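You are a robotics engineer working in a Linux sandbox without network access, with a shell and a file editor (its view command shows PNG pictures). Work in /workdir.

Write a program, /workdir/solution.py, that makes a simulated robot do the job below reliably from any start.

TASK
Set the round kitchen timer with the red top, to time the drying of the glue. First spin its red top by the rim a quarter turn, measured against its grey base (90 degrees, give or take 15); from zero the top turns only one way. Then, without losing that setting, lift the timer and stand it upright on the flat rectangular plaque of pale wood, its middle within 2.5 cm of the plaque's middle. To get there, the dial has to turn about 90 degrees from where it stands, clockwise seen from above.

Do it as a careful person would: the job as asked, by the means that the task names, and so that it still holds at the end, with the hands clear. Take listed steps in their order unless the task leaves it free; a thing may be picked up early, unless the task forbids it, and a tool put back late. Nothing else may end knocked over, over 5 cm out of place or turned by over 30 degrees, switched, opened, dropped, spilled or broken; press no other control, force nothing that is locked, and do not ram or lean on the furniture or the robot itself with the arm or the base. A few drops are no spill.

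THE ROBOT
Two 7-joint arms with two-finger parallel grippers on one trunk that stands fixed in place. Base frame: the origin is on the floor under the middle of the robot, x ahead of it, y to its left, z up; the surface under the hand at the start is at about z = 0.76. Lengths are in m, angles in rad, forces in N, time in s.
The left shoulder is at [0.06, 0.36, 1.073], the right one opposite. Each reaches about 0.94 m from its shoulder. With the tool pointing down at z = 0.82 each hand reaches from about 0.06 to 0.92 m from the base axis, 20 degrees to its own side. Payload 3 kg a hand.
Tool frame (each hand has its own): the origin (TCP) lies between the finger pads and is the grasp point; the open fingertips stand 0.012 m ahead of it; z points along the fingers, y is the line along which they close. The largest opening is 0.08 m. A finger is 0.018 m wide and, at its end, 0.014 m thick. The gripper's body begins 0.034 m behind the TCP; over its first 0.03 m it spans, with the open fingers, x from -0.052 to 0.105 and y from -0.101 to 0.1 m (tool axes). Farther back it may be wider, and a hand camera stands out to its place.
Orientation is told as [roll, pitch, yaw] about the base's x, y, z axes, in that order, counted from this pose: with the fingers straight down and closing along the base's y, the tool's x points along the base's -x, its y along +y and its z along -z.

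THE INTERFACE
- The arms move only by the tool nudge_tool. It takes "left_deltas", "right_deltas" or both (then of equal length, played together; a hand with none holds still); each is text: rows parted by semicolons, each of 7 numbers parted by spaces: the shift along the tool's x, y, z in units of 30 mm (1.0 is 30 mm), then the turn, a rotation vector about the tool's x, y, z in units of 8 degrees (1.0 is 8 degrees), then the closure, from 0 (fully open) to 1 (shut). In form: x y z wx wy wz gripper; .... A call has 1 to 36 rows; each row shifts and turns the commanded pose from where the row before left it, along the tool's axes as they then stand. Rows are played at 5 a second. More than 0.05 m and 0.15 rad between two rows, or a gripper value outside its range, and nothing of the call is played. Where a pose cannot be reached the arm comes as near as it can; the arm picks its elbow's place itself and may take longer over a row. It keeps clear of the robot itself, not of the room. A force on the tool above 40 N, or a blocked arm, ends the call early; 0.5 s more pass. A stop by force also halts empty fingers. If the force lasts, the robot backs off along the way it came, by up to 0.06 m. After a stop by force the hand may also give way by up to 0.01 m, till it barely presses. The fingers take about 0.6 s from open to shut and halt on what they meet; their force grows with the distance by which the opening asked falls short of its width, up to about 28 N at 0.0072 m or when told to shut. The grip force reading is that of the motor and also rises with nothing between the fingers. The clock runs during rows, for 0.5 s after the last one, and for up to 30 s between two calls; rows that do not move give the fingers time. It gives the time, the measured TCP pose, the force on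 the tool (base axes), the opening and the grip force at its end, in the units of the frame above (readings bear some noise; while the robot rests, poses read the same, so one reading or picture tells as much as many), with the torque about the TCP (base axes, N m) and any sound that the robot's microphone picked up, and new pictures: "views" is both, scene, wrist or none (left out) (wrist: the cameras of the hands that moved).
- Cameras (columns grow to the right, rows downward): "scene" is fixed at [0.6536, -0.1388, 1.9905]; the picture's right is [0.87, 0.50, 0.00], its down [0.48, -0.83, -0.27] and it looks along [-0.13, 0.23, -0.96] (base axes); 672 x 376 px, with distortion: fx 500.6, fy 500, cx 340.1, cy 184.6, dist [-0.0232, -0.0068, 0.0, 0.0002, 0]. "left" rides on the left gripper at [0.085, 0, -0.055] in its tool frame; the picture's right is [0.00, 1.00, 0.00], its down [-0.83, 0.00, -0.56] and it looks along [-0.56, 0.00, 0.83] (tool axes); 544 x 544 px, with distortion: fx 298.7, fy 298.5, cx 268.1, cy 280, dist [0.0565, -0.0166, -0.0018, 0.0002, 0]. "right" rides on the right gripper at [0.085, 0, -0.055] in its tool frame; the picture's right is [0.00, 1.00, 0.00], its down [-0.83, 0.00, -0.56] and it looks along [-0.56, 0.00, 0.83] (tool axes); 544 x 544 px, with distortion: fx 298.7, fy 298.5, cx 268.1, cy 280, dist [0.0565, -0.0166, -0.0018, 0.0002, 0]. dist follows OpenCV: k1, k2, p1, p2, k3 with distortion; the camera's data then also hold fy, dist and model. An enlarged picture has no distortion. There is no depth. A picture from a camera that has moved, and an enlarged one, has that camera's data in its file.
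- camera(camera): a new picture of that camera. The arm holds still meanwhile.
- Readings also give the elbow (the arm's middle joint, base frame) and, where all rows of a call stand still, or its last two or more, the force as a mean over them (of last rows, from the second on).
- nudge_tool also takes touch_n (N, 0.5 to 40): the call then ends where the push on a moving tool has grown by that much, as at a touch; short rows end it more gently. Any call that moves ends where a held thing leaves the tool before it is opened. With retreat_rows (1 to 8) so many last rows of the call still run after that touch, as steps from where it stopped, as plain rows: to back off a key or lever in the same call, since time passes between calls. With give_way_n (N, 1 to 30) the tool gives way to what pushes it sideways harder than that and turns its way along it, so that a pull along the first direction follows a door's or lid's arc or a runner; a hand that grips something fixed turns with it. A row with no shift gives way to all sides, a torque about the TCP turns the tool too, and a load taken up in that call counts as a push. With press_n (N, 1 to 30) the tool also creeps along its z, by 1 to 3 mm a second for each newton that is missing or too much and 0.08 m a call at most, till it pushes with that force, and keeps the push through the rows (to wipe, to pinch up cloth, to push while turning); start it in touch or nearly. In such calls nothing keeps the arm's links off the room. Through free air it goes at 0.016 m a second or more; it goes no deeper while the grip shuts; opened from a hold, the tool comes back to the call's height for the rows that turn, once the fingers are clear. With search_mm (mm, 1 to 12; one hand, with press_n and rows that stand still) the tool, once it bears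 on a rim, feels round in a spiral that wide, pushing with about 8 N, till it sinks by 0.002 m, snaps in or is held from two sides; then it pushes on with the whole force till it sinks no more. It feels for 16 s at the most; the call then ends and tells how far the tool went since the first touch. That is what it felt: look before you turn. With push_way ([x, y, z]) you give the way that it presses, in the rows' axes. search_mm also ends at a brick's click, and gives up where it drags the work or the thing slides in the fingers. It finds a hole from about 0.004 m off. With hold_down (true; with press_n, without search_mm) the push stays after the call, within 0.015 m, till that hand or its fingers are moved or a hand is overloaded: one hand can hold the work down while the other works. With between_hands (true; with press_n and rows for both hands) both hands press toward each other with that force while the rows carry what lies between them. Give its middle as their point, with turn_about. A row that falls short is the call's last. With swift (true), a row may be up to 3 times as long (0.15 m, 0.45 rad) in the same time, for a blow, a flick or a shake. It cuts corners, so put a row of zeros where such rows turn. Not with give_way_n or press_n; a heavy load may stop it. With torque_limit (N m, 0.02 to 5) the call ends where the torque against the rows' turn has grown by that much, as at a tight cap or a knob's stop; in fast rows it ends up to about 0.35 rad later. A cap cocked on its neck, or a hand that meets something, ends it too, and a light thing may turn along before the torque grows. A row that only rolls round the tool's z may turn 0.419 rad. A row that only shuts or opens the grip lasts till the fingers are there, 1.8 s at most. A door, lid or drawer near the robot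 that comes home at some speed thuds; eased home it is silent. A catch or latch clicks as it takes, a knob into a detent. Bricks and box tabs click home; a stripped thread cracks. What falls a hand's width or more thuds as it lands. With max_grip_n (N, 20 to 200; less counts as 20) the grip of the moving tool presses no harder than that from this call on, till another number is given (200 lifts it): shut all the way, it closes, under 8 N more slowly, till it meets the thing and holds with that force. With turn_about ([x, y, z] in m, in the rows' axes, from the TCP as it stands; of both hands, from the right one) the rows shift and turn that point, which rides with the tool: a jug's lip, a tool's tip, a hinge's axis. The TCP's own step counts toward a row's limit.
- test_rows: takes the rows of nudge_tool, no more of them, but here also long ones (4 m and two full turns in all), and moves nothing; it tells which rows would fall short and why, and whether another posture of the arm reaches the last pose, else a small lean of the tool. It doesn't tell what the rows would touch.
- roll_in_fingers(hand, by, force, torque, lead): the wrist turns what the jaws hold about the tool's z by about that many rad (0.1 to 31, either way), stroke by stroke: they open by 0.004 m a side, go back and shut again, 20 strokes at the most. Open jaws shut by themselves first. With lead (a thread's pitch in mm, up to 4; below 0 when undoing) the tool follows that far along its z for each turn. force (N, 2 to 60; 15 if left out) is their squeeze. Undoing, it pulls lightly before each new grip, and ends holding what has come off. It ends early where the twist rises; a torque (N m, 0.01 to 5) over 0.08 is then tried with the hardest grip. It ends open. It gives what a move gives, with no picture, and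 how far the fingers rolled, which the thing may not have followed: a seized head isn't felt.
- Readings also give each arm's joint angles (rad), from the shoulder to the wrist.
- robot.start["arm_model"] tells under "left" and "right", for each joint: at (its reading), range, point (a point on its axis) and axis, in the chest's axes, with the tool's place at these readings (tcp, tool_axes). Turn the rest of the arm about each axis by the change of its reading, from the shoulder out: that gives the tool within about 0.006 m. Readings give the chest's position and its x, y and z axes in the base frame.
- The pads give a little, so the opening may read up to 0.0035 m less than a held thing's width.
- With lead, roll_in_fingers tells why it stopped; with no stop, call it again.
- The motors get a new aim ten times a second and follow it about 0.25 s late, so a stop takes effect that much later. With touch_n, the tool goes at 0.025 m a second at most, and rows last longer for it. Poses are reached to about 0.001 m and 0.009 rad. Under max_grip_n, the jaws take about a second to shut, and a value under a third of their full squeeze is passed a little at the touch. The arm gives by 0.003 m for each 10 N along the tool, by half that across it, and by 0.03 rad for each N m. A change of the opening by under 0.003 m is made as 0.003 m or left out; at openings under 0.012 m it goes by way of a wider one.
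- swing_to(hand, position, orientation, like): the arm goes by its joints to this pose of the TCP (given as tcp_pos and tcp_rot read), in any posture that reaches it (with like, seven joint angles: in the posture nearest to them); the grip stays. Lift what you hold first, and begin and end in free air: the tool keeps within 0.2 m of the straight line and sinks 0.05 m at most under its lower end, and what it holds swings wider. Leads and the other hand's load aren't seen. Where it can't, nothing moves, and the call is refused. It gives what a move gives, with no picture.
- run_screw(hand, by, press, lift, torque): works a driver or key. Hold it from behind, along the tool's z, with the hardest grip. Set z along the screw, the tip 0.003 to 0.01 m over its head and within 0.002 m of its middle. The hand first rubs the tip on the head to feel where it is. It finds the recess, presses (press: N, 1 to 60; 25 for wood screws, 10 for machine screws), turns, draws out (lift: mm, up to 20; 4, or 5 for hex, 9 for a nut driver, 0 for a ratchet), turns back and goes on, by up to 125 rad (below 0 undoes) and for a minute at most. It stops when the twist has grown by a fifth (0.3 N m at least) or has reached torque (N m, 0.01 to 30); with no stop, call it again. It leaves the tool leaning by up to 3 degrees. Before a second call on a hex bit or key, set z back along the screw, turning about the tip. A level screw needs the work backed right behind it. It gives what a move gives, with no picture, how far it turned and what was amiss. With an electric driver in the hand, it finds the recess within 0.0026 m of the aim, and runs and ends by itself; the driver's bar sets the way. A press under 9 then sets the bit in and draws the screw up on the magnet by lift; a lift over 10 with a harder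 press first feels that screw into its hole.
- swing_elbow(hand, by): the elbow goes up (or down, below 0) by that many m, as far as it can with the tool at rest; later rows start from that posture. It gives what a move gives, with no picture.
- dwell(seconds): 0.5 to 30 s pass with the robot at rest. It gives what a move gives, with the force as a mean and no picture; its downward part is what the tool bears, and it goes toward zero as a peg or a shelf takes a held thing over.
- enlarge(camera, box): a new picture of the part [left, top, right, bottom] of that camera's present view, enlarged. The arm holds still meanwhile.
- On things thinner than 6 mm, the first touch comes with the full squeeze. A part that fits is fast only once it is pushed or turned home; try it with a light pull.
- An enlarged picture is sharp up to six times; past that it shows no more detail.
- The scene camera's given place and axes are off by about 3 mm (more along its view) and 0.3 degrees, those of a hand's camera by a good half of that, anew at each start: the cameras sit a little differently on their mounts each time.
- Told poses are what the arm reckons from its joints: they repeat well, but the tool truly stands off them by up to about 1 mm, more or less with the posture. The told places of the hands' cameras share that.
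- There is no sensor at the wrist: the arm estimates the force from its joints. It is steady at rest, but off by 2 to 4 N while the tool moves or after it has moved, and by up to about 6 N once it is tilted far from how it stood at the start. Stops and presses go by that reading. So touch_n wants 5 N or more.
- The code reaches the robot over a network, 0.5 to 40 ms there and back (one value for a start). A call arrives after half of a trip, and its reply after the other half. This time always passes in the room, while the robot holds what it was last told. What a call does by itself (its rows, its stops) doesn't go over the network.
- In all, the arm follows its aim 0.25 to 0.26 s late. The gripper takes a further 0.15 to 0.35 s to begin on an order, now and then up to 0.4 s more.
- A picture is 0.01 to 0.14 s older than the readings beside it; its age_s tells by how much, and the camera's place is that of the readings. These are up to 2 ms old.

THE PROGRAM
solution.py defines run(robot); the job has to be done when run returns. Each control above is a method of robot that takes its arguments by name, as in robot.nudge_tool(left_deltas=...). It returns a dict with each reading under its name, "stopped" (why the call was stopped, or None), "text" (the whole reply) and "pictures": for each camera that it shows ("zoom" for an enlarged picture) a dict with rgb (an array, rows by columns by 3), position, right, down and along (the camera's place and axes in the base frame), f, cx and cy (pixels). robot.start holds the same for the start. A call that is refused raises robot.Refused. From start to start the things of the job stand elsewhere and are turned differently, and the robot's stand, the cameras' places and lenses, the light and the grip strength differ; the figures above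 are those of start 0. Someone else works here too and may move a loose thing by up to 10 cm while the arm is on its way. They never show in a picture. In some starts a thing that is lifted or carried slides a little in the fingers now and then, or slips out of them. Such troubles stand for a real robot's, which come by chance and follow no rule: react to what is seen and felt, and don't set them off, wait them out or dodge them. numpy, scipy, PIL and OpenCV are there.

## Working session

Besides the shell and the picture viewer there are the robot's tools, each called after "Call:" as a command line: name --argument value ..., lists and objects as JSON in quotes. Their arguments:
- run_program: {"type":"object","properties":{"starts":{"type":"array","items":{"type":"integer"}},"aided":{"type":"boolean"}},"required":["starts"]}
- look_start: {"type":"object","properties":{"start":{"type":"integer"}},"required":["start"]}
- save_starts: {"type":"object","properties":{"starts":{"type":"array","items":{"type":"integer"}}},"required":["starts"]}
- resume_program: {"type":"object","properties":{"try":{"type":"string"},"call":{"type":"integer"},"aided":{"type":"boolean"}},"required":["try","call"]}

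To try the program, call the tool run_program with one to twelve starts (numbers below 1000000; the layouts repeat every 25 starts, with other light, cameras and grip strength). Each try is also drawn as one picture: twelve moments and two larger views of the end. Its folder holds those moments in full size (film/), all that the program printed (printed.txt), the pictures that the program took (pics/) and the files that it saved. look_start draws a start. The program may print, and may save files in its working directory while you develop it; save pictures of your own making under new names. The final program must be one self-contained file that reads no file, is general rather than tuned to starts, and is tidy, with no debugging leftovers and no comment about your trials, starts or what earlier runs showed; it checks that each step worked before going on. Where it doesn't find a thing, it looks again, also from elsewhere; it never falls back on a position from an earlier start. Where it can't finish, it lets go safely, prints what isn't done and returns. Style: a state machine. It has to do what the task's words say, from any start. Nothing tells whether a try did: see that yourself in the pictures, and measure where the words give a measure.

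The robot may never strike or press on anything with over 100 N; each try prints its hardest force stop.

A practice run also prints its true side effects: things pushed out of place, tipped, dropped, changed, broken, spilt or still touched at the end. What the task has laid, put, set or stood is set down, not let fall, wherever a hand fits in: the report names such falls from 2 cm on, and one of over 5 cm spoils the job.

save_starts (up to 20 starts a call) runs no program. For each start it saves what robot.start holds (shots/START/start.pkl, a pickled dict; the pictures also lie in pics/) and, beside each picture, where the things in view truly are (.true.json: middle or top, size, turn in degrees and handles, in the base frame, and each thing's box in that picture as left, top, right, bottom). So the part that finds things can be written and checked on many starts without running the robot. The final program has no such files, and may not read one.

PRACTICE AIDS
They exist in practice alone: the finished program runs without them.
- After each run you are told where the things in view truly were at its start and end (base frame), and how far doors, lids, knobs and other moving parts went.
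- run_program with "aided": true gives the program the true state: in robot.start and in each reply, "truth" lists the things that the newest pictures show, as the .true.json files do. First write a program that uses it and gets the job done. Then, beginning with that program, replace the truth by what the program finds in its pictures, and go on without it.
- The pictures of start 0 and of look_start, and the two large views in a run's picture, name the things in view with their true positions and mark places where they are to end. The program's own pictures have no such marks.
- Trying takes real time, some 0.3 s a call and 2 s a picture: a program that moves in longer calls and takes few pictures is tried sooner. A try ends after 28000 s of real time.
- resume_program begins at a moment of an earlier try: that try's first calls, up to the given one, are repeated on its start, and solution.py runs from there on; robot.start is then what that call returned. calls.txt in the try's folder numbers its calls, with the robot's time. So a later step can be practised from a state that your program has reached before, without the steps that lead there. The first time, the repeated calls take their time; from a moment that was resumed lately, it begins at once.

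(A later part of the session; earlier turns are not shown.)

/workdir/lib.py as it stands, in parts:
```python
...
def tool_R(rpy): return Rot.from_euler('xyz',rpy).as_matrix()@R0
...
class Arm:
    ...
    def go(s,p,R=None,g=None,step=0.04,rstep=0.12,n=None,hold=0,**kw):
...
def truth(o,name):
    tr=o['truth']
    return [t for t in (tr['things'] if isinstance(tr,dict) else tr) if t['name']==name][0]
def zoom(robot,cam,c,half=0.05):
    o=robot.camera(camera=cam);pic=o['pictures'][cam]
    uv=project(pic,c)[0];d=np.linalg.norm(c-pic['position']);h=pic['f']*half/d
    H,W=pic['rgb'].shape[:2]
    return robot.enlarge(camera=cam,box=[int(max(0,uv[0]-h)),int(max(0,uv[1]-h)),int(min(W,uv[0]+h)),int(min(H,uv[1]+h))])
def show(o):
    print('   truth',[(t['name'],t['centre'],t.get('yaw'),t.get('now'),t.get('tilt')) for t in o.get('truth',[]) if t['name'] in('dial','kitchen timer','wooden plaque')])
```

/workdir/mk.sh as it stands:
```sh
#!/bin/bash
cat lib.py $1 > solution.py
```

Call:
run_program --starts '[0,2]' --aided true

```text
start 0: the program ran to its end; ended at 48 s after 17 calls; force stops 0; side effects: none; picture: runs/005_start0/film.png
truly, at the start (base frame, m): dial middle [0.581, 0.292, 0.808], turned to 0.0 degrees (shut 0.0, open 355.0); kitchen timer middle [0.581, 0.292, 0.777], turned -124.0 degrees; wooden plaque middle [0.465, -0.042, 0.764], turned 173.0 degrees; glass mixing mat middle [0.763, 0.268, 0.762], turned -90.0 degrees; low spacer block middle [0.763, 0.401, 0.768], turned -97.0 degrees
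truly, at the end (base frame, m): dial middle [0.581, 0.293, 0.808], turned to 3.1 degrees (shut 0.0, open 355.0); kitchen timer middle [0.581, 0.293, 0.777], turned 152.0 degrees; wooden plaque middle [0.465, -0.042, 0.764], turned 173.0 degrees; glass mixing mat middle [0.763, 0.268, 0.762], turned -90.0 degrees; low spacer block middle [0.763, 0.401, 0.768], turned -97.0 degrees; wooden craft stick middle [0.76, 0.105, 0.761], turned -4.0 degrees; vintage label card middle [0.82, 0.462, 0.76], turned -91.0 degrees; sprig of pearl buds middle [0.9, 0.374, 0.765], turned -90.0 degrees; white daisy middle [0.867, 0.475, 0.769], turned -90.0 degrees; coral ranunculus middle [0.856, 0.505, 0.777], turned -90.0 degrees; rolled paper rose middle [0.919, 0.381, 0.768], turned -90.0 degrees; black fine-liner pen middle [0.943, 0.215, 0.765], turned -180.0 degrees; peach daisy middle [0.946, 0.354, 0.784], turned -90.0 degrees; white rosebud middle [0.946, 0.392, 0.774], turned -90.0 degrees; pen cap middle [0.944, 0.16, 0.765], turned -180.0 degrees; peach daisy middle [0.948, 0.468, 0.777], turned -90.0 degrees
truly, parts that move: dial turns from 0 (shut) to 355 (open) degrees: 0 at the start, 0 to 6.5 on the way, 3.1 at the end
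time: 8.8
left_tcp_pos: [0.5809, 0.2913, 0.8098]
left_tcp_rot: [0.007, 0.002, 0.298]
left_contact_force: [-0.8, 0.8, -0.4]
left_mean force: [-1.07, 0.85, -0.25]
left_wrist_torque: [0.06, -0.15, 0.07]
left_finger_gap: 0.0615
left_gripper_force: 24.7
left_joint angles: [0.014, 0.412, 0.106, 2.295, -0.112, 0.443, 0.51]
left_elbow: [0.2608, 0.3479, 1.33]
right_tcp_pos: [0.406, -0.0586, 1.0619]
right_tcp_rot: [0.0, 0.0, 0.0]
right_contact_force: [-0.3, 0.2, 0.8]
right_mean force: [-0.33, 0.27, 0.84]
right_wrist_torque: [-0.14, -0.05, -0.16]
right_finger_gap: 0.0801
right_gripper_force: 0.0
right_joint angles: [0.541, -0.257, 0.168, 2.375, 0.051, 1.021, 0.677]
right_elbow: [0.051, -0.3492, 1.3988]
left joints allow a turn about the tool's z of: [4.712, -2.269]
chest position: [-0.0, -0.0001, 1.0731]
chest axes: [[1.0, 0.0, 0.0], [0.0, 1.0, 0.0], [0.0, 0.0, 1.0]]
left t10.9 err [ 0.0002  0.0009 -0.0001] p [0.5811 0.2922 0.8097] [0.002, -0.003, -0.224] F [-1.6, 1.9, 0.9] T [-0.11, 0.06, 0.08] gap 0.0615 24.8 None
   truth [('dial', [0.582, 0.293, 0.808], None, 3.2, None), ('kitchen timer', [0.582, 0.293, 0.777], -151.0, None, 0), ('wooden plaque', [0.465, -0.042, 0.764], 173.0, None, 0)]
left t13.1 err [-0.0005 -0.0004  0.    ] p [0.5806 0.2918 0.8097] [0.0, -0.003, -0.749] F [-2.2, 2.4, -2.0] T [-0.26, -0.24, -0.02] gap 0.0615 24.6 None
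   truth [('dial', [0.581, 0.292, 0.808], None, 5.1, None), ('kitchen timer', [0.581, 0.292, 0.777], -179.0, None, 0), ('wooden plaque', [0.465, -0.042, 0.764], 173.0, None, 0)]
left t15.2 err [-0.0002  0.0001  0.0001] p [0.5804 0.2919 0.8098] [-0.002, -0.003, -1.271] F [0.4, 0.4, 0.0] T [-0.05, 0.07, -0.02] gap 0.0615 24.8 None
   truth [('dial', [0.581, 0.293, 0.808], None, 6.5, None), ('kitchen timer', [0.581, 0.293, 0.777], 152.0, None, 0), ('wooden plaque', [0.465, -0.042, 0.764], 173.0, None, 0)]
left t16.9 err [0. 0. 0.] p [0.5804 0.2919 0.8098] [-0.002, -0.003, -1.271] F [0.6, 0.5, 0.0] T [-0.02, 0.09, -0.01] gap 0.0801 0.1 None
   truth [('dial', [0.581, 0.293, 0.808], None, 6.2, None), ('kitchen timer', [0.581, 0.293, 0.777], 152.0, None, 0), ('wooden plaque', [0.465, -0.042, 0.764], 173.0, None, 0)]
left t17.9 err [0.0004 0.0008 0.0009] p [0.5814 0.2928 0.8809] [-0.002, -0.003, -1.271] F [0.8, -0.1, 0.7] T [-0.07, 0.23, 0.04] gap 0.0801 0.0 None
   truth [('dial', [0.581, 0.293, 0.808], None, 3.1, None), ('kitchen timer', [0.581, 0.293, 0.777], 152.0, None, 0), ('wooden plaque', [0.465, -0.042, 0.764], 173.0, None, 0)]

start 2: the program ran to its end; ended at 47 s after 17 calls; force stops 0; side effects: none; picture: runs/005_start2/film.png
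truly, at the start (base frame, m): dial middle [0.513, 0.145, 0.808], turned to 0.0 degrees (shut 0.0, open 355.0); kitchen timer middle [0.513, 0.145, 0.777], turned 24.0 degrees; wooden plaque middle [0.526, -0.094, 0.764], turned 141.0 degrees; low spacer block middle [0.763, 0.351, 0.768], turned -97.0 degrees; glass mixing mat middle [0.763, 0.218, 0.762], turned -90.0 degrees; vintage label card middle [0.82, 0.411, 0.76], turned -91.0 degrees; coral ranunculus middle [0.856, 0.455, 0.777], turned -90.0 degrees; white daisy middle [0.867, 0.425, 0.769], turned -90.0 degrees; sprig of pearl buds middle [0.9, 0.324, 0.765], turned -90.0 degrees; sanding block middle [0.83, -0.23, 0.775], turned 0.0 degrees; wooden craft stick middle [0.76, 0.055, 0.761], turned -4.0 degrees; rolled paper rose middle [0.919, 0.331, 0.768], turned -90.0 degrees
truly, at the end (base frame, m): dial middle [0.512, 0.145, 0.808], turned to 3.2 degrees (shut 0.0, open 355.0); kitchen timer middle [0.512, 0.145, 0.777], turned -59.0 degrees; wooden plaque middle [0.526, -0.094, 0.764], turned 141.0 degrees; glass mixing mat middle [0.763, 0.218, 0.762], turned -90.0 degrees; wooden craft stick middle [0.76, 0.055, 0.761], turned -4.0 degrees; low spacer block middle [0.763, 0.351, 0.768], turned -97.0 degrees; vintage label card middle [0.82, 0.411, 0.76], turned -91.0 degrees; sanding block middle [0.83, -0.23, 0.775], turned 0.0 degrees; sprig of pearl buds middle [0.9, 0.324, 0.765], turned -90.0 degrees; black fine-liner pen middle [0.943, 0.165, 0.765], turned 180.0 degrees; pen cap middle [0.944, 0.11, 0.765], turned 180.0 degrees
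truly, parts that move: dial turns from 0 (shut) to 355 (open) degrees: 0 at the start, 0 to 6.7 on the way, 3.2 at the end
time: 7.9
left_tcp_pos: [0.5124, 0.1456, 0.8095]
left_tcp_rot: [0.004, -0.002, 0.293]
left_contact_force: [0.2, 0.8, 1.0]
left_mean force: [-0.2, 0.78, 0.9]
left_wrist_torque: [-0.07, -0.17, -0.16]
left_finger_gap: 0.0611
left_gripper_force: 21.8
left_joint angles: [0.288, 0.367, 0.138, 2.382, -0.14, 0.4, 0.84]
left_elbow: [0.2379, 0.295, 1.339]
right_tcp_pos: [0.532, -0.1452, 1.0715]
right_tcp_rot: [0.0, 0.002, 0.0]
right_contact_force: [1.2, -0.1, -0.3]
right_mean force: [1.29, -0.16, -0.21]
right_wrist_torque: [0.07, 0.18, -0.04]
right_finger_gap: 0.08
right_gripper_force: 0.1
right_joint angles: [0.337, -0.084, 0.087, 2.166, 0.009, 1.061, 0.421]
right_elbow: [0.11, -0.335, 1.395]
left joints allow a turn about the tool's z of: [5.061, -2.094]
chest position: [0.0001, 0.0, 1.073]
chest axes: [[1.0, 0.0, 0.0], [0.0, 1.0, 0.0], [0.0, 0.0, 1.0]]
left t10.0 err [ 0.0004 -0.0003  0.    ] p [0.5128 0.1453 0.8095] [0.003, 0.002, -0.216] F [0.0, -1.6, -1.1] T [0.32, -0.06, -0.09] gap 0.0611 21.2 None
   truth [('dial', [0.513, 0.145, 0.808], None, 2.5, None), ('kitchen timer', [0.513, 0.145, 0.777], -3.0, None, 0), ('wooden plaque', [0.526, -0.094, 0.764], 141.0, None, 0)]
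left t12.1 err [-0.0004  0.      0.    ] p [0.5124 0.1453 0.8095] [0.0, -0.004, -0.747] F [-0.6, -1.0, -1.7] T [0.1, -0.12, -0.07] gap 0.0611 21.5 None
   truth [('dial', [0.512, 0.145, 0.808], None, 4.6, None), ('kitchen timer', [0.512, 0.145, 0.777], -31.0, None, 0), ('wooden plaque', [0.526, -0.094, 0.764], 141.0, None, 0)]
left t14.2 err [ 0.0001 -0.0001  0.0002] p [0.5125 0.1452 0.8097] [-0.005, 0.004, -1.272] F [0.4, -1.5, -1.1] T [0.4, -0.25, -0.09] gap 0.0611 21.6 None
   truth [('dial', [0.512, 0.145, 0.808], None, 6.7, None), ('kitchen timer', [0.512, 0.145, 0.777], -59.0, None, 0), ('wooden plaque', [0.526, -0.094, 0.764], 141.0, None, 0)]
left t15.9 err [ 0.      0.     -0.0001] p [0.5125 0.1452 0.8096] [-0.005, 0.004, -1.272] F [-0.1, -1.7, -1.0] T [0.36, -0.19, -0.1] gap 0.08 0.1 None
   truth [('dial', [0.512, 0.145, 0.808], None, 6.4, None), ('kitchen timer', [0.512, 0.145, 0.777], -59.0, None, 0), ('wooden plaque', [0.526, -0.094, 0.764], 141.0, None, 0)]
left t16.9 err [-0.0008  0.0008 -0.0006] p [0.5122 0.1458 0.8794] [-0.005, 0.004, -1.272] F [0.4, -1.8, -1.5] T [0.37, -0.09, 0.0] gap 0.08 0.1 None
   truth [('dial', [0.512, 0.145, 0.808], None, 3.2, None), ('kitchen timer', [0.512, 0.145, 0.777], -59.0, None, 0), ('wooden plaque', [0.526, -0.094, 0.764], 141.0, None, 0)]
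```

```bash
cd /workdir; ls runs; for r in $(ls -d runs/* | tail -2); do grep -E "^left t|truth|sound|heard" $r/printed.txt; done
```

```text
003_start0
004_start0
005_start0
005_start2
left t1.7 err [ 0.0002  0.     -0.0004] p [0.5812 0.292  0.9196] [-0.002, 0.0, 0.298] F [-2.7, 0.0, 0.3] T [-0.2, -0.28, -0.04] gap 0.0801 0.1 None
   truth [('dial', [0.581, 0.292, 0.808], None, 0.0, None), ('kitchen timer', [0.581, 0.292, 0.777], -124.0, None, 0), ('wooden plaque', [0.465, -0.042, 0.764], 173.0, None, 0)]
left t3.4 err [-0.0001  0.      0.002 ] p [0.5809 0.292  0.872 ] [0.003, -0.002, 0.298] F [-3.1, -0.8, -0.8] T [0.19, -0.17, 0.03] gap 0.0801 0.1 None
   truth [('dial', [0.581, 0.292, 0.808], None, 0.0, None), ('kitchen timer', [0.581, 0.292, 0.777], -124.0, None, 0), ('wooden plaque', [0.465, -0.042, 0.764], 173.0, None, 0)]
left t4.9 err [-0.0001  0.     -0.0018] p [0.5809 0.292  0.8482] [-0.004, 0.0, 0.306] F [-1.6, 0.4, 1.8] T [-0.03, -0.08, 0.1] gap 0.0801 0.1 None
   truth [('dial', [0.581, 0.292, 0.808], None, 0.0, None), ('kitchen timer', [0.581, 0.292, 0.777], -124.0, None, 0), ('wooden plaque', [0.465, -0.042, 0.764], 173.0, None, 0)]
left t5.7 err [0.0003 0.0002 0.0006] p [0.5813 0.2922 0.8506] [0.005, 0.0, 0.297] F [-1.5, 0.6, 0.5] T [-0.18, -0.1, 0.01] gap 0.0801 0.0 None
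   truth [('dial', [0.581, 0.292, 0.808], None, 0.0, None), ('kitchen timer', [0.581, 0.292, 0.777], -124.0, None, 0), ('wooden plaque', [0.465, -0.042, 0.764], 173.0, None, 0)]
left t6.8 err [ 0.0002  0.0005 -0.0003] p [0.5812 0.2925 0.8097] [0.005, 0.002, 0.297] F [-1.3, 1.0, 0.0] T [-0.02, -0.19, 0.11] gap 0.0801 0.1 None
left t8.8 err [-0.0003 -0.0012  0.0001] p [0.5809 0.2913 0.8098] [0.007, 0.002, 0.298] F [-0.8, 0.8, -0.4] T [0.06, -0.15, 0.07] gap 0.0615 24.7 None
   truth [('dial', [0.582, 0.292, 0.808], None, 0.0, None), ('kitchen timer', [0.582, 0.292, 0.777], -124.0, None, 0), ('wooden plaque', [0.465, -0.042, 0.764], 173.0, None, 0)]
left t10.9 err [ 0.0002  0.0009 -0.0001] p [0.5811 0.2922 0.8097] [0.002, -0.003, -0.224] F [-1.6, 1.9, 0.9] T [-0.11, 0.06, 0.08] gap 0.0615 24.8 None
   truth [('dial', [0.582, 0.293, 0.808], None, 3.2, None), ('kitchen timer', [0.582, 0.293, 0.777], -151.0, None, 0), ('wooden plaque', [0.465, -0.042, 0.764], 173.0, None, 0)]
left t13.1 err [-0.0005 -0.0004  0.    ] p [0.5806 0.2918 0.8097] [0.0, -0.003, -0.749] F [-2.2, 2.4, -2.0] T [-0.26, -0.24, -0.02] gap 0.0615 24.6 None
   truth [('dial', [0.581, 0.292, 0.808], None, 5.1, None), ('kitchen timer', [0.581, 0.292, 0.777], -179.0, None, 0), ('wooden plaque', [0.465, -0.042, 0.764], 173.0, None, 0)]
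left t15.2 err [-0.0002  0.0001  0.0001] p [0.5804 0.2919 0.8098] [-0.002, -0.003, -1.271] F [0.4, 0.4, 0.0] T [-0.05, 0.07, -0.02] gap 0.0615 24.8 None
   truth [('dial', [0.581, 0.293, 0.808], None, 6.5, None), ('kitchen timer', [0.581, 0.293, 0.777], 152.0, None, 0), ('wooden plaque', [0.465, -0.042, 0.764], 173.0, None, 0)]
left t16.9 err [0. 0. 0.] p [0.5804 0.2919 0.8098] [-0.002, -0.003, -1.271] F [0.6, 0.5, 0.0] T [-0.02, 0.09, -0.01] gap 0.0801 0.1 None
   truth [('dial', [0.581, 0.293, 0.808], None, 6.2, None), ('kitchen timer', [0.581, 0.293, 0.777], 152.0, None, 0), ('wooden plaque', [0.465, -0.042, 0.764], 173.0, None, 0)]
left t17.9 err [0.0004 0.0008 0.0009] p [0.5814 0.2928 0.8809] [-0.002, -0.003, -1.271] F [0.8, -0.1, 0.7] T [-0.07, 0.23, 0.04] gap 0.0801 0.0 None
   truth [('dial', [0.581, 0.293, 0.808], None, 3.1, None), ('kitchen timer', [0.581, 0.293, 0.777], 152.0, None, 0), ('wooden plaque', [0.465, -0.042, 0.764], 173.0, None, 0)]
left t2.1 err [-0.0008  0.0003  0.0003] p [0.5122 0.1453 0.9203] [0.002, 0.002, 0.298] F [1.6, -2.4, -0.6] T [0.23, 0.03, -0.12] gap 0.08 0.1 None
   truth [('dial', [0.513, 0.145, 0.808], None, 0.0, None), ('kitchen timer', [0.513, 0.145, 0.777], 24.0, None, 0), ('wooden plaque', [0.526, -0.094, 0.764], 141.0, None, 0)]
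left t3.0 err [ 0.0003 -0.0001 -0.0002] p [0.5133 0.1449 0.8698] [0.002, 0.002, 0.298] F [0.0, -2.2, -0.5] T [0.25, -0.04, -0.07] gap 0.08 0.0 None
   truth [('dial', [0.513, 0.145, 0.808], None, 0.0, None), ('kitchen timer', [0.513, 0.145, 0.777], 24.0, None, 0), ('wooden plaque', [0.526, -0.094, 0.764], 141.0, None, 0)]
left t3.8 err [ 0.     -0.0002  0.0009] p [0.513  0.1448 0.8509] [-0.007, -0.003, 0.306] F [0.4, -0.8, 0.6] T [0.19, -0.03, -0.17] gap 0.08 0.0 None
   truth [('dial', [0.513, 0.145, 0.808], None, 0.0, None), ('kitchen timer', [0.513, 0.145, 0.777], 24.0, None, 0), ('wooden plaque', [0.526, -0.094, 0.764], 141.0, None, 0)]
left t4.5 err [ 0.0008 -0.0004  0.    ] p [0.5138 0.1446 0.85  ] [0.005, -0.004, 0.304] F [0.0, -0.2, -0.5] T [0.16, -0.07, -0.12] gap 0.08 0.1 None
   truth [('dial', [0.513, 0.145, 0.808], None, 0.0, None), ('kitchen timer', [0.513, 0.145, 0.777], 24.0, None, 0), ('wooden plaque', [0.526, -0.094, 0.764], 141.0, None, 0)]
left t5.6 err [-0.0006  0.0004 -0.0006] p [0.5124 0.1454 0.8094] [0.005, -0.002, 0.304] F [-0.3, 0.4, 0.9] T [-0.04, -0.18, -0.13] gap 0.08 0.0 None
left t7.9 err [0.     0.0002 0.0001] p [0.5124 0.1456 0.8095] [0.004, -0.002, 0.293] F [0.2, 0.8, 1.0] T [-0.07, -0.17, -0.16] gap 0.0611 21.8 None
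   truth [('dial', [0.513, 0.146, 0.808], None, 0.0, None), ('kitchen timer', [0.513, 0.146, 0.777], 24.0, None, 0), ('wooden plaque', [0.526, -0.094, 0.764], 141.0, None, 0)]
left t10.0 err [ 0.0004 -0.0003  0.    ] p [0.5128 0.1453 0.8095] [0.003, 0.002, -0.216] F [0.0, -1.6, -1.1] T [0.32, -0.06, -0.09] gap 0.0611 21.2 None
   truth [('dial', [0.513, 0.145, 0.808], None, 2.5, None), ('kitchen timer', [0.513, 0.145, 0.777], -3.0, None, 0), ('wooden plaque', [0.526, -0.094, 0.764], 141.0, None, 0)]
left t12.1 err [-0.0004  0.      0.    ] p [0.5124 0.1453 0.8095] [0.0, -0.004, -0.747] F [-0.6, -1.0, -1.7] T [0.1, -0.12, -0.07] gap 0.0611 21.5 None
   truth [('dial', [0.512, 0.145, 0.808], None, 4.6, None), ('kitchen timer', [0.512, 0.145, 0.777], -31.0, None, 0), ('wooden plaque', [0.526, -0.094, 0.764], 141.0, None, 0)]
left t14.2 err [ 0.0001 -0.0001  0.0002] p [0.5125 0.1452 0.8097] [-0.005, 0.004, -1.272] F [0.4, -1.5, -1.1] T [0.4, -0.25, -0.09] gap 0.0611 21.6 None
   truth [('dial', [0.512, 0.145, 0.808], None, 6.7, None), ('kitchen timer', [0.512, 0.145, 0.777], -59.0, None, 0), ('wooden plaque', [0.526, -0.094, 0.764], 141.0, None, 0)]
left t15.9 err [ 0.      0.     -0.0001] p [0.5125 0.1452 0.8096] [-0.005, 0.004, -1.272] F [-0.1, -1.7, -1.0] T [0.36, -0.19, -0.1] gap 0.08 0.1 None
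   truth [('dial', [0.512, 0.145, 0.808], None, 6.4, None), ('kitchen timer', [0.512, 0.145, 0.777], -59.0, None, 0), ('wooden plaque', [0.526, -0.094, 0.764], 141.0, None, 0)]
left t16.9 err [-0.0008  0.0008 -0.0006] p [0.5122 0.1458 0.8794] [-0.005, 0.004, -1.272] F [0.4, -1.8, -1.5] T [0.37, -0.09, 0.0] gap 0.08 0.1 None
   truth [('dial', [0.512, 0.145, 0.808], None, 3.2, None), ('kitchen timer', [0.512, 0.145, 0.777], -59.0, None, 0), ('wooden plaque', [0.526, -0.094, 0.764], 141.0, None, 0)]
```

```bash
cd /workdir; cat > e1.py <<'E'
def run(robot):
    c=np.array(truth(robot.start,'kitchen timer')['centre'])
    A=Arm(robot,'left')
    def Z(): zoom(robot,'left',c+[0,0,0.015])
    for z in (0.92,0.87,0.85,0.85):
        o=A.go([c[0],c[1],z],tool_R([0,0,0.9]),views='wrist')
        c=np.array(truth(o,'kitchen timer')['centre'])
    A.go([c[0],c[1],0.812],step=0.02)
    o=A.go(A.p,g=1,hold=3,max_grip_n=200,views='wrist');show(o)
    for k,pn in enumerate([4,8,12,16,20]):
        o=A.go(A.p,n=6,press_n=pn,hold_down=True)
        o=A.go(A.p,tool_R([0,0,0.9-np.radians(30*(k+1))]),rstep=0.1,hold=1,views='wrist',press_n=pn,hold_down=True);show(o)
    print(o['text'])
    o=A.go(A.p,g=0,hold=3,views='wrist');show(o)
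    A.go([c[0],c[1],0.88]);Z()
E
./mk.sh e1.py
```

```text
(no output)
```

Call:
run_program --starts '[0,2,5]' --aided true

```text
start 0: the program ran to its end; ended at 28 s after 20 calls; force stops 0; side effects: none; picture: runs/006_start0/film.png
truly, at the start (base frame, m): dial middle [0.581, 0.292, 0.808], turned to 0.0 degrees (shut 0.0, open 355.0); kitchen timer middle [0.581, 0.292, 0.777], turned -124.0 degrees; wooden plaque middle [0.465, -0.042, 0.764], turned 173.0 degrees; glass mixing mat middle [0.763, 0.268, 0.762], turned -90.0 degrees; low spacer block middle [0.763, 0.401, 0.768], turned -97.0 degrees
truly, at the end (base frame, m): dial middle [0.583, 0.291, 0.808], turned to 60.9 degrees (shut 0.0, open 355.0); kitchen timer middle [0.583, 0.291, 0.777], turned 148.0 degrees; wooden plaque middle [0.465, -0.042, 0.764], turned 173.0 degrees; glass mixing mat middle [0.763, 0.268, 0.762], turned -90.0 degrees; low spacer block middle [0.763, 0.401, 0.768], turned -97.0 degrees; wooden craft stick middle [0.76, 0.105, 0.761], turned -4.0 degrees; vintage label card middle [0.82, 0.462, 0.76], turned -91.0 degrees; sprig of pearl buds middle [0.9, 0.374, 0.765], turned -90.0 degrees; white daisy middle [0.867, 0.475, 0.769], turned -90.0 degrees; coral ranunculus middle [0.856, 0.505, 0.777], turned -90.0 degrees; rolled paper rose middle [0.919, 0.381, 0.768], turned -90.0 degrees; black fine-liner pen middle [0.943, 0.215, 0.765], turned -180.0 degrees; peach daisy middle [0.946, 0.354, 0.784], turned -90.0 degrees; white rosebud middle [0.946, 0.392, 0.774], turned -90.0 degrees; pen cap middle [0.944, 0.16, 0.765], turned -180.0 degrees; peach daisy middle [0.948, 0.468, 0.777], turned -90.0 degrees
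truly, parts that move: dial turns from 0 (shut) to 355 (open) degrees: 0 at the start, 0 to 61.4 on the way, 60.9 at the end
13, 0.03, 0.09] gap 0.0612 28.2 None
   truth [('dial', [0.583, 0.292, 0.808], None, 27.7, None), ('kitchen timer', [0.583, 0.292, 0.777], 174.0, None, 0), ('wooden plaque', [0.465, -0.042, 0.764], 173.0, None, 0)]
left t20.0 err [ 0.     -0.0006 -0.0001] p [0.5822 0.2906 0.8124] [-0.004, 0.0, -0.672] F [2.3, 0.9, 12.4] T [0.02, 0.15, 0.1] gap 0.0612 28.5 None
left t21.9 err [ 0.0005 -0.0009 -0.0004] p [0.5827 0.2897 0.812 ] [-0.004, 0.002, -1.197] F [-5.7, -0.2, 18.3] T [-0.07, -0.31, 0.09] gap 0.0612 28.3 None
   truth [('dial', [0.583, 0.29, 0.808], None, 41.5, None), ('kitchen timer', [0.583, 0.29, 0.777], 158.0, None, 0), ('wooden plaque', [0.465, -0.042, 0.764], 173.0, None, 0)]
left t23.6 err [ 0.0003 -0.0002 -0.0002] p [0.583  0.2895 0.8118] [0.0, 0.003, -1.199] F [-5.3, -0.2, 21.1] T [-0.09, -0.27, -0.01] gap 0.0612 27.7 None
left t25.6 err [-0.0005  0.0005 -0.0002] p [0.5825 0.29   0.8116] [0.005, -0.002, -1.716] F [-3.4, 1.8, 17.5] T [-0.1, -0.4, 0.11] gap 0.0612 27.9 None
   truth [('dial', [0.583, 0.291, 0.808], None, 61.4, None), ('kitchen timer', [0.583, 0.291, 0.777], 148.0, None, 0), ('wooden plaque', [0.465, -0.042, 0.764], 173.0, None, 0)]
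time: 25.6
left_tcp_pos: [0.5825, 0.29, 0.8116]
left_tcp_rot: [0.005, -0.002, -1.716]
left_contact_force: [-3.4, 1.8, 17.5]
left_still pressing with: 20
left_wrist_torque: [-0.1, -0.4, 0.11]
left_finger_gap: 0.0612
left_gripper_force: 27.9
left_joint angles: [-0.525, 0.506, 0.606, 2.265, -0.586, 0.518, -1.176]
left_elbow: [0.268, 0.426, 1.3159]
right_tcp_pos: [0.4056, -0.0587, 1.062]
right_tcp_rot: [0.0, 0.0, 0.0]
right_contact_force: [-0.2, -0.6, 0.4]
right_wrist_torque: [0.04, -0.13, -0.14]
right_finger_gap: 0.0801
right_gripper_force: 0.1
right_joint angles: [0.541, -0.257, 0.168, 2.375, 0.051, 1.021, 0.677]
right_elbow: [0.051, -0.3492, 1.3988]
left joints allow a turn about the tool's z of: [2.793, -4.363]
chest position: [-0.0004, -0.0003, 1.0731]
chest axes: [[1.0, 0.0, 0.0004], [0.0, 1.0, 0.0002], [-0.0004, -0.0002, 1.0]]
left t27.3 err [-0.0017  0.0013 -0.0089] p [0.5808 0.2913 0.8027] [-0.002, -0.007, -1.717] F [-1.0, 1.6, -0.6] T [-0.27, 0.0, 0.04] gap 0.0801 0.1 None
   truth [('dial', [0.583, 0.291, 0.808], None, 61.0, None), ('kitchen timer', [0.583, 0.291, 0.777], 148.0, None, 0), ('wooden plaque', [0.465, -0.042, 0.764], 173.0, None, 0)]
left t28.2 err [0.     0.     0.0002] p [0.581  0.292  0.8802] [-0.001, -0.007, -1.716] F [-1.6, 1.4, -2.0] T [-0.2, -0.07, -0.04] gap 0.0801 0.0 None

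start 2: the program ran to its end; ended at 28 s after 20 calls; force stops 0; side effects: none; picture: runs/006_start2/film.png
truly, at the start (base frame, m): dial middle [0.513, 0.145, 0.808], turned to 0.0 degrees (shut 0.0, open 355.0); kitchen timer middle [0.513, 0.145, 0.777], turned 24.0 degrees; wooden plaque middle [0.526, -0.094, 0.764], turned 141.0 degrees; low spacer block middle [0.763, 0.351, 0.768], turned -97.0 degrees; glass mixing mat middle [0.763, 0.218, 0.762], turned -90.0 degrees; vintage label card middle [0.82, 0.411, 0.76], turned -91.0 degrees; coral ranunculus middle [0.856, 0.455, 0.777], turned -90.0 degrees; white daisy middle [0.867, 0.425, 0.769], turned -90.0 degrees; sprig of pearl buds middle [0.9, 0.324, 0.765], turned -90.0 degrees; sanding block middle [0.83, -0.23, 0.775], turned 0.0 degrees; wooden craft stick middle [0.76, 0.055, 0.761], turned -4.0 degrees; rolled paper rose middle [0.919, 0.331, 0.768], turned -90.0 degrees
truly, at the end (base frame, m): dial middle [0.559, 0.096, 0.808], turned to 99.9 degrees (shut 0.0, open 355.0); kitchen timer middle [0.559, 0.096, 0.777], turned -25.0 degrees; wooden plaque middle [0.526, -0.094, 0.764], turned 141.0 degrees; wooden craft stick middle [0.76, 0.055, 0.761], turned -4.0 degrees; glass mixing mat middle [0.763, 0.218, 0.762], turned -90.0 degrees; low spacer block middle [0.763, 0.351, 0.768], turned -97.0 degrees; large wooden heart middle [0.909, -0.01, 0.761], turned -85.0 degrees; pen cap middle [0.944, 0.11, 0.765], turned 180.0 degrees; black fine-liner pen middle [0.943, 0.165, 0.765], turned 180.0 degrees; vintage label card middle [0.82, 0.411, 0.76], turned -91.0 degrees; sanding block middle [0.83, -0.23, 0.775], turned 0.0 degrees; sprig of pearl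 buds middle [0.9, 0.324, 0.765], turned -90.0 degrees; rolled paper rose middle [0.919, 0.331, 0.768], turned -90.0 degrees
truly, parts that move: dial turns from 0 (shut) to 355 (open) degrees: 0 at the start, 0 to 100.3 on the way, 99.9 at the end
48, -0.24, -0.06] gap 0.0608 45.1 None
   truth [('dial', [0.557, 0.096, 0.808], None, 52.7, None), ('kitchen timer', [0.557, 0.096, 0.777], -13.0, None, 0), ('wooden plaque', [0.526, -0.094, 0.764], 141.0, None, 0)]
left t20.0 err [ 0.0002 -0.0002 -0.0001] p [0.5574 0.0963 0.812 ] [0.003, -0.007, -0.667] F [-2.1, -0.9, 13.2] T [0.6, -0.24, -0.01] gap 0.0608 44.8 None
left t21.9 err [0.0013 0.0003 0.    ] p [0.5587 0.0966 0.812 ] [0.003, -0.012, -1.199] F [-2.5, 0.8, 16.0] T [0.05, -0.62, 0.03] gap 0.0608 45.4 None
   truth [('dial', [0.559, 0.096, 0.808], None, 72.4, None), ('kitchen timer', [0.559, 0.097, 0.777], -23.0, None, 0), ('wooden plaque', [0.526, -0.094, 0.764], 141.0, None, 0)]
left t23.6 err [-0.0001 -0.0002 -0.0001] p [0.5586 0.0964 0.8119] [0.003, -0.011, -1.201] F [-3.0, 3.0, 18.9] T [-0.16, -0.45, -0.09] gap 0.0608 45.4 None
left t25.5 err [ 0.0002 -0.0002  0.    ] p [0.5588 0.0962 0.8119] [0.004, -0.004, -1.712] F [-1.9, 1.4, 20.6] T [0.05, -0.25, 0.0] gap 0.0608 45.3 None
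   truth [('dial', [0.559, 0.096, 0.808], None, 100.3, None), ('kitchen timer', [0.559, 0.096, 0.777], -25.0, None, 0), ('wooden plaque', [0.526, -0.094, 0.764], 141.0, None, 0)]
time: 25.5
left_tcp_pos: [0.5588, 0.0962, 0.8119]
left_tcp_rot: [0.004, -0.004, -1.712]
left_contact_force: [-1.9, 1.4, 20.6]
left_still pressing with: 20
left_wrist_torque: [0.05, -0.25, 0.0]
left_finger_gap: 0.0608
left_gripper_force: 45.3
left_joint angles: [-0.143, 0.588, 0.602, 2.129, -0.593, 0.59, -0.826]
left_elbow: [0.296, 0.3471, 1.2982]
right_tcp_pos: [0.5316, -0.1453, 1.0718]
right_tcp_rot: [0.0, 0.002, 0.0]
right_contact_force: [1.0, -0.2, 0.9]
right_wrist_torque: [0.11, 0.18, -0.02]
right_finger_gap: 0.08
right_gripper_force: 0.2
right_joint angles: [0.337, -0.084, 0.087, 2.166, 0.009, 1.061, 0.421]
right_elbow: [0.11, -0.335, 1.395]
left joints allow a turn about the tool's z of: [3.142, -4.014]
chest position: [-0.0003, 0.0, 1.073]
chest axes: [[1.0, 0.0, 0.0004], [0.0, 1.0, 0.0], [-0.0004, 0.0, 1.0]]
left t27.2 err [-0.0019  0.0003 -0.009 ] p [0.5569 0.0965 0.8029] [-0.018, -0.002, -1.712] F [-0.8, -2.1, -0.7] T [0.28, -0.1, 0.01] gap 0.0798 0.0 None
   truth [('dial', [0.559, 0.096, 0.808], None, 100.0, None), ('kitchen timer', [0.559, 0.096, 0.777], -25.0, None, 0), ('wooden plaque', [0.526, -0.094, 0.764], 141.0, None, 0)]
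left t28.2 err [-0.0004  0.0001 -0.0002] p [0.5556 0.0971 0.8798] [-0.016, -0.002, -1.712] F [-0.4, -2.0, -2.2] T [0.26, -0.08, -0.18] gap 0.0798 0.1 None

start 5: the program ran to its end; ended at 29 s after 20 calls; force stops 0; side effects: none; picture: runs/006_start5/film.png
truly, at the start (base frame, m): dial middle [0.495, 0.313, 0.808], turned to 0.0 degrees (shut 0.0, open 355.0); kitchen timer middle [0.495, 0.313, 0.777], turned -137.0 degrees; wooden plaque middle [0.553, -0.072, 0.764], turned 14.0 degrees; wooden craft stick middle [0.76, 0.105, 0.761], turned -4.0 degrees; glass mixing mat middle [0.763, 0.268, 0.762], turned -90.0 degrees; sanding block middle [0.83, -0.18, 0.775], turned 0.0 degrees; large wooden heart middle [0.909, 0.04, 0.761], turned -85.0 degrees; low spacer block middle [0.763, 0.401, 0.768], turned -97.0 degrees
truly, at the end (base frame, m): dial middle [0.496, 0.315, 0.808], turned to 70.3 degrees (shut 0.0, open 355.0); kitchen timer middle [0.496, 0.315, 0.777], turned 143.0 degrees; wooden plaque middle [0.553, -0.072, 0.764], turned 14.0 degrees; glass mixing mat middle [0.763, 0.268, 0.762], turned -90.0 degrees; low spacer block middle [0.763, 0.401, 0.768], turned -97.0 degrees; wooden craft stick middle [0.76, 0.105, 0.761], turned -4.0 degrees; vintage label card middle [0.82, 0.462, 0.76], turned -91.0 degrees; sanding block middle [0.83, -0.18, 0.775], turned 0.0 degrees; large wooden heart middle [0.909, 0.04, 0.761], turned -85.0 degrees; white daisy middle [0.867, 0.475, 0.769], turned -90.0 degrees; coral ranunculus middle [0.856, 0.505, 0.777], turned -90.0 degrees; sprig of pearl buds middle [0.9, 0.374, 0.765], turned -90.0 degrees; rolled paper rose middle [0.919, 0.381, 0.768], turned -90.0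 degrees
truly, parts that move: dial turns from 0 (shut) to 355 (open) degrees: 0 at the start, 0 to 70.7 on the way, 70.3 at the end
0.07, -0.08] gap 0.0609 32.7 None
   truth [('dial', [0.496, 0.314, 0.808], None, 25.5, None), ('kitchen timer', [0.496, 0.314, 0.777], 158.0, None, 0), ('wooden plaque', [0.553, -0.072, 0.764], 14.0, None, 0)]
left t20.6 err [-0.0001 -0.0002  0.0002] p [0.4956 0.3136 0.8116] [0.002, -0.002, -0.677] F [-5.6, -1.7, 19.6] T [-0.08, -0.15, 0.02] gap 0.0609 32.4 None
left t22.5 err [ 0.0004  0.0007 -0.0004] p [0.496  0.3143 0.8112] [0.002, 0.0, -1.183] F [-1.7, 2.4, 15.0] T [-0.28, -0.22, -0.09] gap 0.0609 33.4 None
   truth [('dial', [0.496, 0.315, 0.808], None, 44.4, None), ('kitchen timer', [0.496, 0.315, 0.777], 148.0, None, 0), ('wooden plaque', [0.553, -0.072, 0.764], 14.0, None, 0)]
left t24.2 err [ 0.     -0.0001 -0.0003] p [0.496  0.3142 0.8109] [0.002, 0.0, -1.187] F [3.2, 0.4, 12.3] T [-0.32, 0.16, -0.12] gap 0.0609 32.9 None
left t26.2 err [ 0.0005  0.0001 -0.0002] p [0.4965 0.3143 0.8107] [0.003, 0.0, -1.725] F [-3.9, 2.1, 19.6] T [-0.05, -0.31, -0.11] gap 0.0609 33.4 None
   truth [('dial', [0.496, 0.315, 0.808], None, 70.7, None), ('kitchen timer', [0.496, 0.315, 0.777], 143.0, None, 0), ('wooden plaque', [0.553, -0.072, 0.764], 14.0, None, 0)]
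time: 26.2
left_tcp_pos: [0.4965, 0.3143, 0.8107]
left_tcp_rot: [0.003, 0.0, -1.725]
left_contact_force: [-3.9, 2.1, 19.6]
left_still pressing with: 20
left_wrist_torque: [-0.05, -0.31, -0.11]
left_finger_gap: 0.0609
left_gripper_force: 33.4
left_joint angles: [-0.738, 0.358, 0.726, 2.553, -0.661, 0.389, -1.145]
left_elbow: [0.2209, 0.433, 1.3472]
right_tcp_pos: [0.5889, 0.0227, 1.0144]
right_tcp_rot: [0.0, 0.0, 0.0]
right_contact_force: [-1.7, -0.4, 1.0]
right_wrist_torque: [-0.08, -0.23, -0.1]
right_finger_gap: 0.0799
right_gripper_force: 0.0
right_joint angles: [0.562, 0.368, 0.073, 1.717, -0.031, 1.056, 0.646]
right_elbow: [0.2182, -0.253, 1.338]
left joints allow a turn about the tool's z of: [2.793, -4.538]
chest position: [-0.0005, -0.0002, 1.0729]
chest axes: [[1.0, 0.0, 0.0004], [0.0, 1.0, 0.0002], [-0.0004, -0.0002, 1.0]]
left t27.9 err [-0.002  -0.0008 -0.0069] p [0.4945 0.3135 0.8038] [-0.009, -0.002, -1.724] F [0.1, -0.1, -0.3] T [-0.1, -0.04, -0.1] gap 0.0799 0.1 None
   truth [('dial', [0.496, 0.315, 0.808], None, 70.4, None), ('kitchen timer', [0.496, 0.315, 0.777], 143.0, None, 0), ('wooden plaque', [0.553, -0.072, 0.764], 14.0, None, 0)]
left t29.1 err [ 0.0003  0.     -0.0003] p [0.4953 0.313  0.8797] [-0.009, -0.003, -1.724] F [0.0, -0.6, 0.6] T [0.03, 0.18, -0.18] gap 0.0799 0.1 None
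```

```bash
cd /workdir; for r in $(ls -d runs/* | tail -3); do echo $r; grep -E "^left t[0-9]|truth|sound|heard" $r/printed.txt | tail -19 | sed "s/, ('wooden.*//" | cut -c1-200; done
```

```text
runs/006_start0
   truth [('dial', [0.582, 0.291, 0.808], None, 0.0, None), ('kitchen timer', [0.582, 0.291, 0.777], -124.0, None, 0)
left t9.0 err [ 0.0001 -0.0002  0.    ] p [0.581  0.291  0.8125] [0.003, 0.005, 0.897] F [-1.2, 1.3, 3.1] T [-0.11, 0.0, 0.0] gap 0.0612 27.6 None
left t10.9 err [-0.0003  0.0002 -0.0001] p [0.5807 0.2912 0.8124] [0.002, -0.002, 0.379] F [-0.7, 1.5, 0.6] T [0.01, 0.14, 0.03] gap 0.0612 28.0 None
   truth [('dial', [0.582, 0.292, 0.808], None, 5.4, None), ('kitchen timer', [0.582, 0.292, 0.777], -149.0, None, 0)
left t12.6 err [ 0.0009 -0.0001  0.    ] p [0.5816 0.2911 0.8124] [0.002, -0.002, 0.379] F [-2.5, 0.5, 6.0] T [0.07, 0.08, -0.02] gap 0.0612 27.6 None
left t14.6 err [ 0.0001 -0.0002  0.0002] p [0.5817 0.2909 0.8126] [0.0, -0.007, -0.152] F [-0.3, -0.7, 8.1] T [-0.37, 0.21, -0.19] gap 0.0612 27.5 None
   truth [('dial', [0.583, 0.291, 0.808], None, 14.4, None), ('kitchen timer', [0.583, 0.291, 0.777], -170.0, None, 0)
left t16.3 err [ 0.0003  0.0002 -0.0001] p [0.582  0.2911 0.8125] [0.0, -0.011, -0.15] F [-2.1, 1.3, 11.1] T [-0.4, 0.01, -0.12] gap 0.0612 27.9 None
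left t18.2 err [0.0002 0.0001 0.    ] p [0.5822 0.2912 0.8125] [-0.003, 0.002, -0.67] F [-1.0, -0.4, 11.1] T [0.13, 0.03, 0.09] gap 0.0612 28.2 None
   truth [('dial', [0.583, 0.292, 0.808], None, 27.7, None), ('kitchen timer', [0.583, 0.292, 0.777], 174.0, None, 0)
left t20.0 err [ 0.     -0.0006 -0.0001] p [0.5822 0.2906 0.8124] [-0.004, 0.0, -0.672] F [2.3, 0.9, 12.4] T [0.02, 0.15, 0.1] gap 0.0612 28.5 None
left t21.9 err [ 0.0005 -0.0009 -0.0004] p [0.5827 0.2897 0.812 ] [-0.004, 0.002, -1.197] F [-5.7, -0.2, 18.3] T [-0.07, -0.31, 0.09] gap 0.0612 28.3 None
   truth [('dial', [0.583, 0.29, 0.808], None, 41.5, None), ('kitchen timer', [0.583, 0.29, 0.777], 158.0, None, 0)
left t23.6 err [ 0.0003 -0.0002 -0.0002] p [0.583  0.2895 0.8118] [0.0, 0.003, -1.199] F [-5.3, -0.2, 21.1] T [-0.09, -0.27, -0.01] gap 0.0612 27.7 None
left t25.6 err [-0.0005  0.0005 -0.0002] p [0.5825 0.29   0.8116] [0.005, -0.002, -1.716] F [-3.4, 1.8, 17.5] T [-0.1, -0.4, 0.11] gap 0.0612 27.9 None
   truth [('dial', [0.583, 0.291, 0.808], None, 61.4, None), ('kitchen timer', [0.583, 0.291, 0.777], 148.0, None, 0)
left t27.3 err [-0.0017  0.0013 -0.0089] p [0.5808 0.2913 0.8027] [-0.002, -0.007, -1.717] F [-1.0, 1.6, -0.6] T [-0.27, 0.0, 0.04] gap 0.0801 0.1 None
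   truth [('dial', [0.583, 0.291, 0.808], None, 61.0, None), ('kitchen timer', [0.583, 0.291, 0.777], 148.0, None, 0)
left t28.2 err [0.     0.     0.0002] p [0.581  0.292  0.8802] [-0.001, -0.007, -1.716] F [-1.6, 1.4, -2.0] T [-0.2, -0.07, -0.04] gap 0.0801 0.0 None
runs/006_start2
   truth [('dial', [0.556, 0.097, 0.808], None, 0.0, None), ('kitchen timer', [0.556, 0.097, 0.777], 25.0, None, 0)
left t9.2 err [ 0.0013 -0.0005  0.    ] p [0.5578 0.0961 0.8118] [0.003, 0.0, 0.904] F [-2.4, -0.4, 7.5] T [0.27, -0.04, -0.05] gap 0.0608 44.7 None
left t11.1 err [-0.0012  0.0004  0.0001] p [0.5566 0.0965 0.8119] [0.0, 0.0, 0.375] F [-1.7, -2.0, 4.7] T [0.48, -0.05, 0.04] gap 0.0608 44.7 None
   truth [('dial', [0.556, 0.097, 0.808], None, 6.9, None), ('kitchen timer', [0.556, 0.097, 0.777], 1.0, None, 0)
left t12.8 err [ 0.0001 -0.0002 -0.0001] p [0.5567 0.0963 0.8118] [0.002, -0.002, 0.377] F [-2.6, -1.7, 6.9] T [0.58, -0.05, 0.07] gap 0.0608 44.7 None
left t14.7 err [ 0.0002 -0.0002  0.0001] p [0.5569 0.0961 0.8119] [0.002, -0.002, -0.15] F [-1.8, -1.8, 7.3] T [0.42, 0.18, -0.01] gap 0.0608 44.7 None
   truth [('dial', [0.556, 0.096, 0.808], None, 29.2, None), ('kitchen timer', [0.556, 0.096, 0.777], -7.0, None, 0)
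left t16.4 err [0. 0. 0.] p [0.5569 0.0961 0.8119] [0.002, -0.003, -0.15] F [-1.3, -2.8, 11.2] T [0.47, 0.22, -0.02] gap 0.0608 45.5 None
left t18.3 err [0.0003 0.0004 0.0002] p [0.5572 0.0965 0.8121] [0.002, -0.004, -0.665] F [-2.9, 2.2, 10.9] T [0.48, -0.24, -0.06] gap 0.0608 45.1 None
   truth [('dial', [0.557, 0.096, 0.808], None, 52.7, None), ('kitchen timer', [0.557, 0.096, 0.777], -13.0, None, 0)
left t20.0 err [ 0.0002 -0.0002 -0.0001] p [0.5574 0.0963 0.812 ] [0.003, -0.007, -0.667] F [-2.1, -0.9, 13.2] T [0.6, -0.24, -0.01] gap 0.0608 44.8 None
left t21.9 err [0.0013 0.0003 0.    ] p [0.5587 0.0966 0.812 ] [0.003, -0.012, -1.199] F [-2.5, 0.8, 16.0] T [0.05, -0.62, 0.03] gap 0.0608 45.4 None
   truth [('dial', [0.559, 0.096, 0.808], None, 72.4, None), ('kitchen timer', [0.559, 0.097, 0.777], -23.0, None, 0)
left t23.6 err [-0.0001 -0.0002 -0.0001] p [0.5586 0.0964 0.8119] [0.003, -0.011, -1.201] F [-3.0, 3.0, 18.9] T [-0.16, -0.45, -0.09] gap 0.0608 45.4 None
left t25.5 err [ 0.0002 -0.0002  0.    ] p [0.5588 0.0962 0.8119] [0.004, -0.004, -1.712] F [-1.9, 1.4, 20.6] T [0.05, -0.25, 0.0] gap 0.0608 45.3 None
   truth [('dial', [0.559, 0.096, 0.808], None, 100.3, None), ('kitchen timer', [0.559, 0.096, 0.777], -25.0, None, 0)
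left t27.2 err [-0.0019  0.0003 -0.009 ] p [0.5569 0.0965 0.8029] [-0.018, -0.002, -1.712] F [-0.8, -2.1, -0.7] T [0.28, -0.1, 0.01] gap 0.0798 0.0 None
   truth [('dial', [0.559, 0.096, 0.808], None, 100.0, None), ('kitchen timer', [0.559, 0.096, 0.777], -25.0, None, 0)
left t28.2 err [-0.0004  0.0001 -0.0002] p [0.5556 0.0971 0.8798] [-0.016, -0.002, -1.712] F [-0.4, -2.0, -2.2] T [0.26, -0.08, -0.18] gap 0.0798 0.1 None
runs/006_start5
   truth [('dial', [0.494, 0.314, 0.808], None, 0.0, None), ('kitchen timer', [0.494, 0.314, 0.777], -137.0, None, 0)
left t9.4 err [ 0.0006 -0.0002  0.    ] p [0.495  0.3135 0.8119] [0.002, 0.003, 0.897] F [1.3, -0.1, 2.9] T [-0.15, 0.14, -0.04] gap 0.0609 33.4 None
left t11.4 err [ 0.0005  0.     -0.0002] p [0.4955 0.3135 0.8117] [0.002, -0.003, 0.375] F [-0.7, 2.5, 3.3] T [-0.06, -0.05, -0.05] gap 0.0609 33.2 None
   truth [('dial', [0.495, 0.313, 0.808], None, 3.4, None), ('kitchen timer', [0.495, 0.313, 0.777], -164.0, None, 0)
left t13.1 err [0.0001 0.0001 0.    ] p [0.4956 0.3136 0.8117] [0.002, -0.005, 0.375] F [-2.3, 0.6, 8.6] T [-0.33, 0.11, -0.08] gap 0.0609 32.5 None
left t15.1 err [ 0.0002  0.0007 -0.0001] p [0.4958 0.3143 0.8116] [0.003, -0.002, -0.141] F [0.9, 3.0, 7.2] T [-0.14, 0.11, -0.06] gap 0.0609 33.2 None
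   truth [('dial', [0.496, 0.314, 0.808], None, 10.7, None), ('kitchen timer', [0.496, 0.314, 0.777], 174.0, None, 0)
left t16.8 err [ 0.0001  0.     -0.0001] p [0.4959 0.3143 0.8115] [0.002, -0.003, -0.143] F [-1.3, 2.5, 11.2] T [-0.23, 0.02, -0.1] gap 0.0609 33.3 None
left t18.8 err [-0.0002 -0.0005 -0.0001] p [0.4957 0.3138 0.8114] [0.0, -0.002, -0.674] F [-3.7, 2.5, 15.7] T [0.26, -0.07, -0.08] gap 0.0609 32.7 None
   truth [('dial', [0.496, 0.314, 0.808], None, 25.5, None), ('kitchen timer', [0.496, 0.314, 0.777], 158.0, None, 0)
left t20.6 err [-0.0001 -0.0002  0.0002] p [0.4956 0.3136 0.8116] [0.002, -0.002, -0.677] F [-5.6, -1.7, 19.6] T [-0.08, -0.15, 0.02] gap 0.0609 32.4 None
left t22.5 err [ 0.0004  0.0007 -0.0004] p [0.496  0.3143 0.8112] [0.002, 0.0, -1.183] F [-1.7, 2.4, 15.0] T [-0.28, -0.22, -0.09] gap 0.0609 33.4 None
   truth [('dial', [0.496, 0.315, 0.808], None, 44.4, None), ('kitchen timer', [0.496, 0.315, 0.777], 148.0, None, 0)
left t24.2 err [ 0.     -0.0001 -0.0003] p [0.496  0.3142 0.8109] [0.002, 0.0, -1.187] F [3.2, 0.4, 12.3] T [-0.32, 0.16, -0.12] gap 0.0609 32.9 None
left t26.2 err [ 0.0005  0.0001 -0.0002] p [0.4965 0.3143 0.8107] [0.003, 0.0, -1.725] F [-3.9, 2.1, 19.6] T [-0.05, -0.31, -0.11] gap 0.0609 33.4 None
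   truth [('dial', [0.496, 0.315, 0.808], None, 70.7, None), ('kitchen timer', [0.496, 0.315, 0.777], 143.0, None, 0)
left t27.9 err [-0.002  -0.0008 -0.0069] p [0.4945 0.3135 0.8038] [-0.009, -0.002, -1.724] F [0.1, -0.1, -0.3] T [-0.1, -0.04, -0.1] gap 0.0799 0.1 None
   truth [('dial', [0.496, 0.315, 0.808], None, 70.4, None), ('kitchen timer', [0.496, 0.315, 0.777], 143.0, None, 0)
left t29.1 err [ 0.0003  0.     -0.0003] p [0.4953 0.313  0.8797] [-0.009, -0.003, -1.724] F [0.0, -0.6, 0.6] T [0.03, 0.18, -0.18] gap 0.0799 0.1 None
```

```bash
cd /workdir; cat > e1.py <<'E'
import io,contextlib
def run(robot):
    out=[]
    with contextlib.redirect_stdout(io.StringIO()):
        c=np.array(truth(robot.start,'kitchen timer')['centre'])
        A=Arm(robot,'left')
        for z in (0.92,0.87,0.85,0.85):
            o=A.go([c[0],c[1],z],tool_R([0,0,1.6]),views='wrist')
            c=np.array(truth(o,'kitchen timer')['centre'])
        A.go([c[0],c[1],0.812],step=0.02)
        o=A.go(A.p,g=1,hold=3,max_grip_n=200,views='wrist')
        d0=truth(o,'dial')['now'];b0=truth(o,'kitchen timer')['yaw']
        for k,(pn,rs) in enumerate([(18,0.02),(18,0.06),(18,0.14),(18,0.3),(27,0.02),(27,0.06),(27,0.14),(27,0.3)]):
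            o=robot.nudge_tool(left_deltas=';'.join(['0 0 0 0 0 0 1']*8),press_n=pn,hold_down=True)
            n=int(np.ceil(np.radians(30)/rs))
            try:
                o=robot.nudge_tool(left_deltas=';'.join(['0 0 0 0 0 %.4f 1'%(30/8/n)]*n),press_n=pn,hold_down=True,views='wrist')
            except robot.Refused as e:
                out.append(str(e));continue
            d=truth(o,'dial')['now'];b=truth(o,'kitchen timer')['yaw']
            out.append(f"press {pn} step {rs} t {o['time']} dial {d-d0:.1f} base {(b0-b+180)%360-180} F {o['left_contact_force']} z {o['left_tcp_pos']} grip {o['left_gripper_force']} {o['stopped']}")
            d0,b0=d,b
    print('\n'.join(out))
E
./mk.sh e1.py
```

```text
(no output)
```

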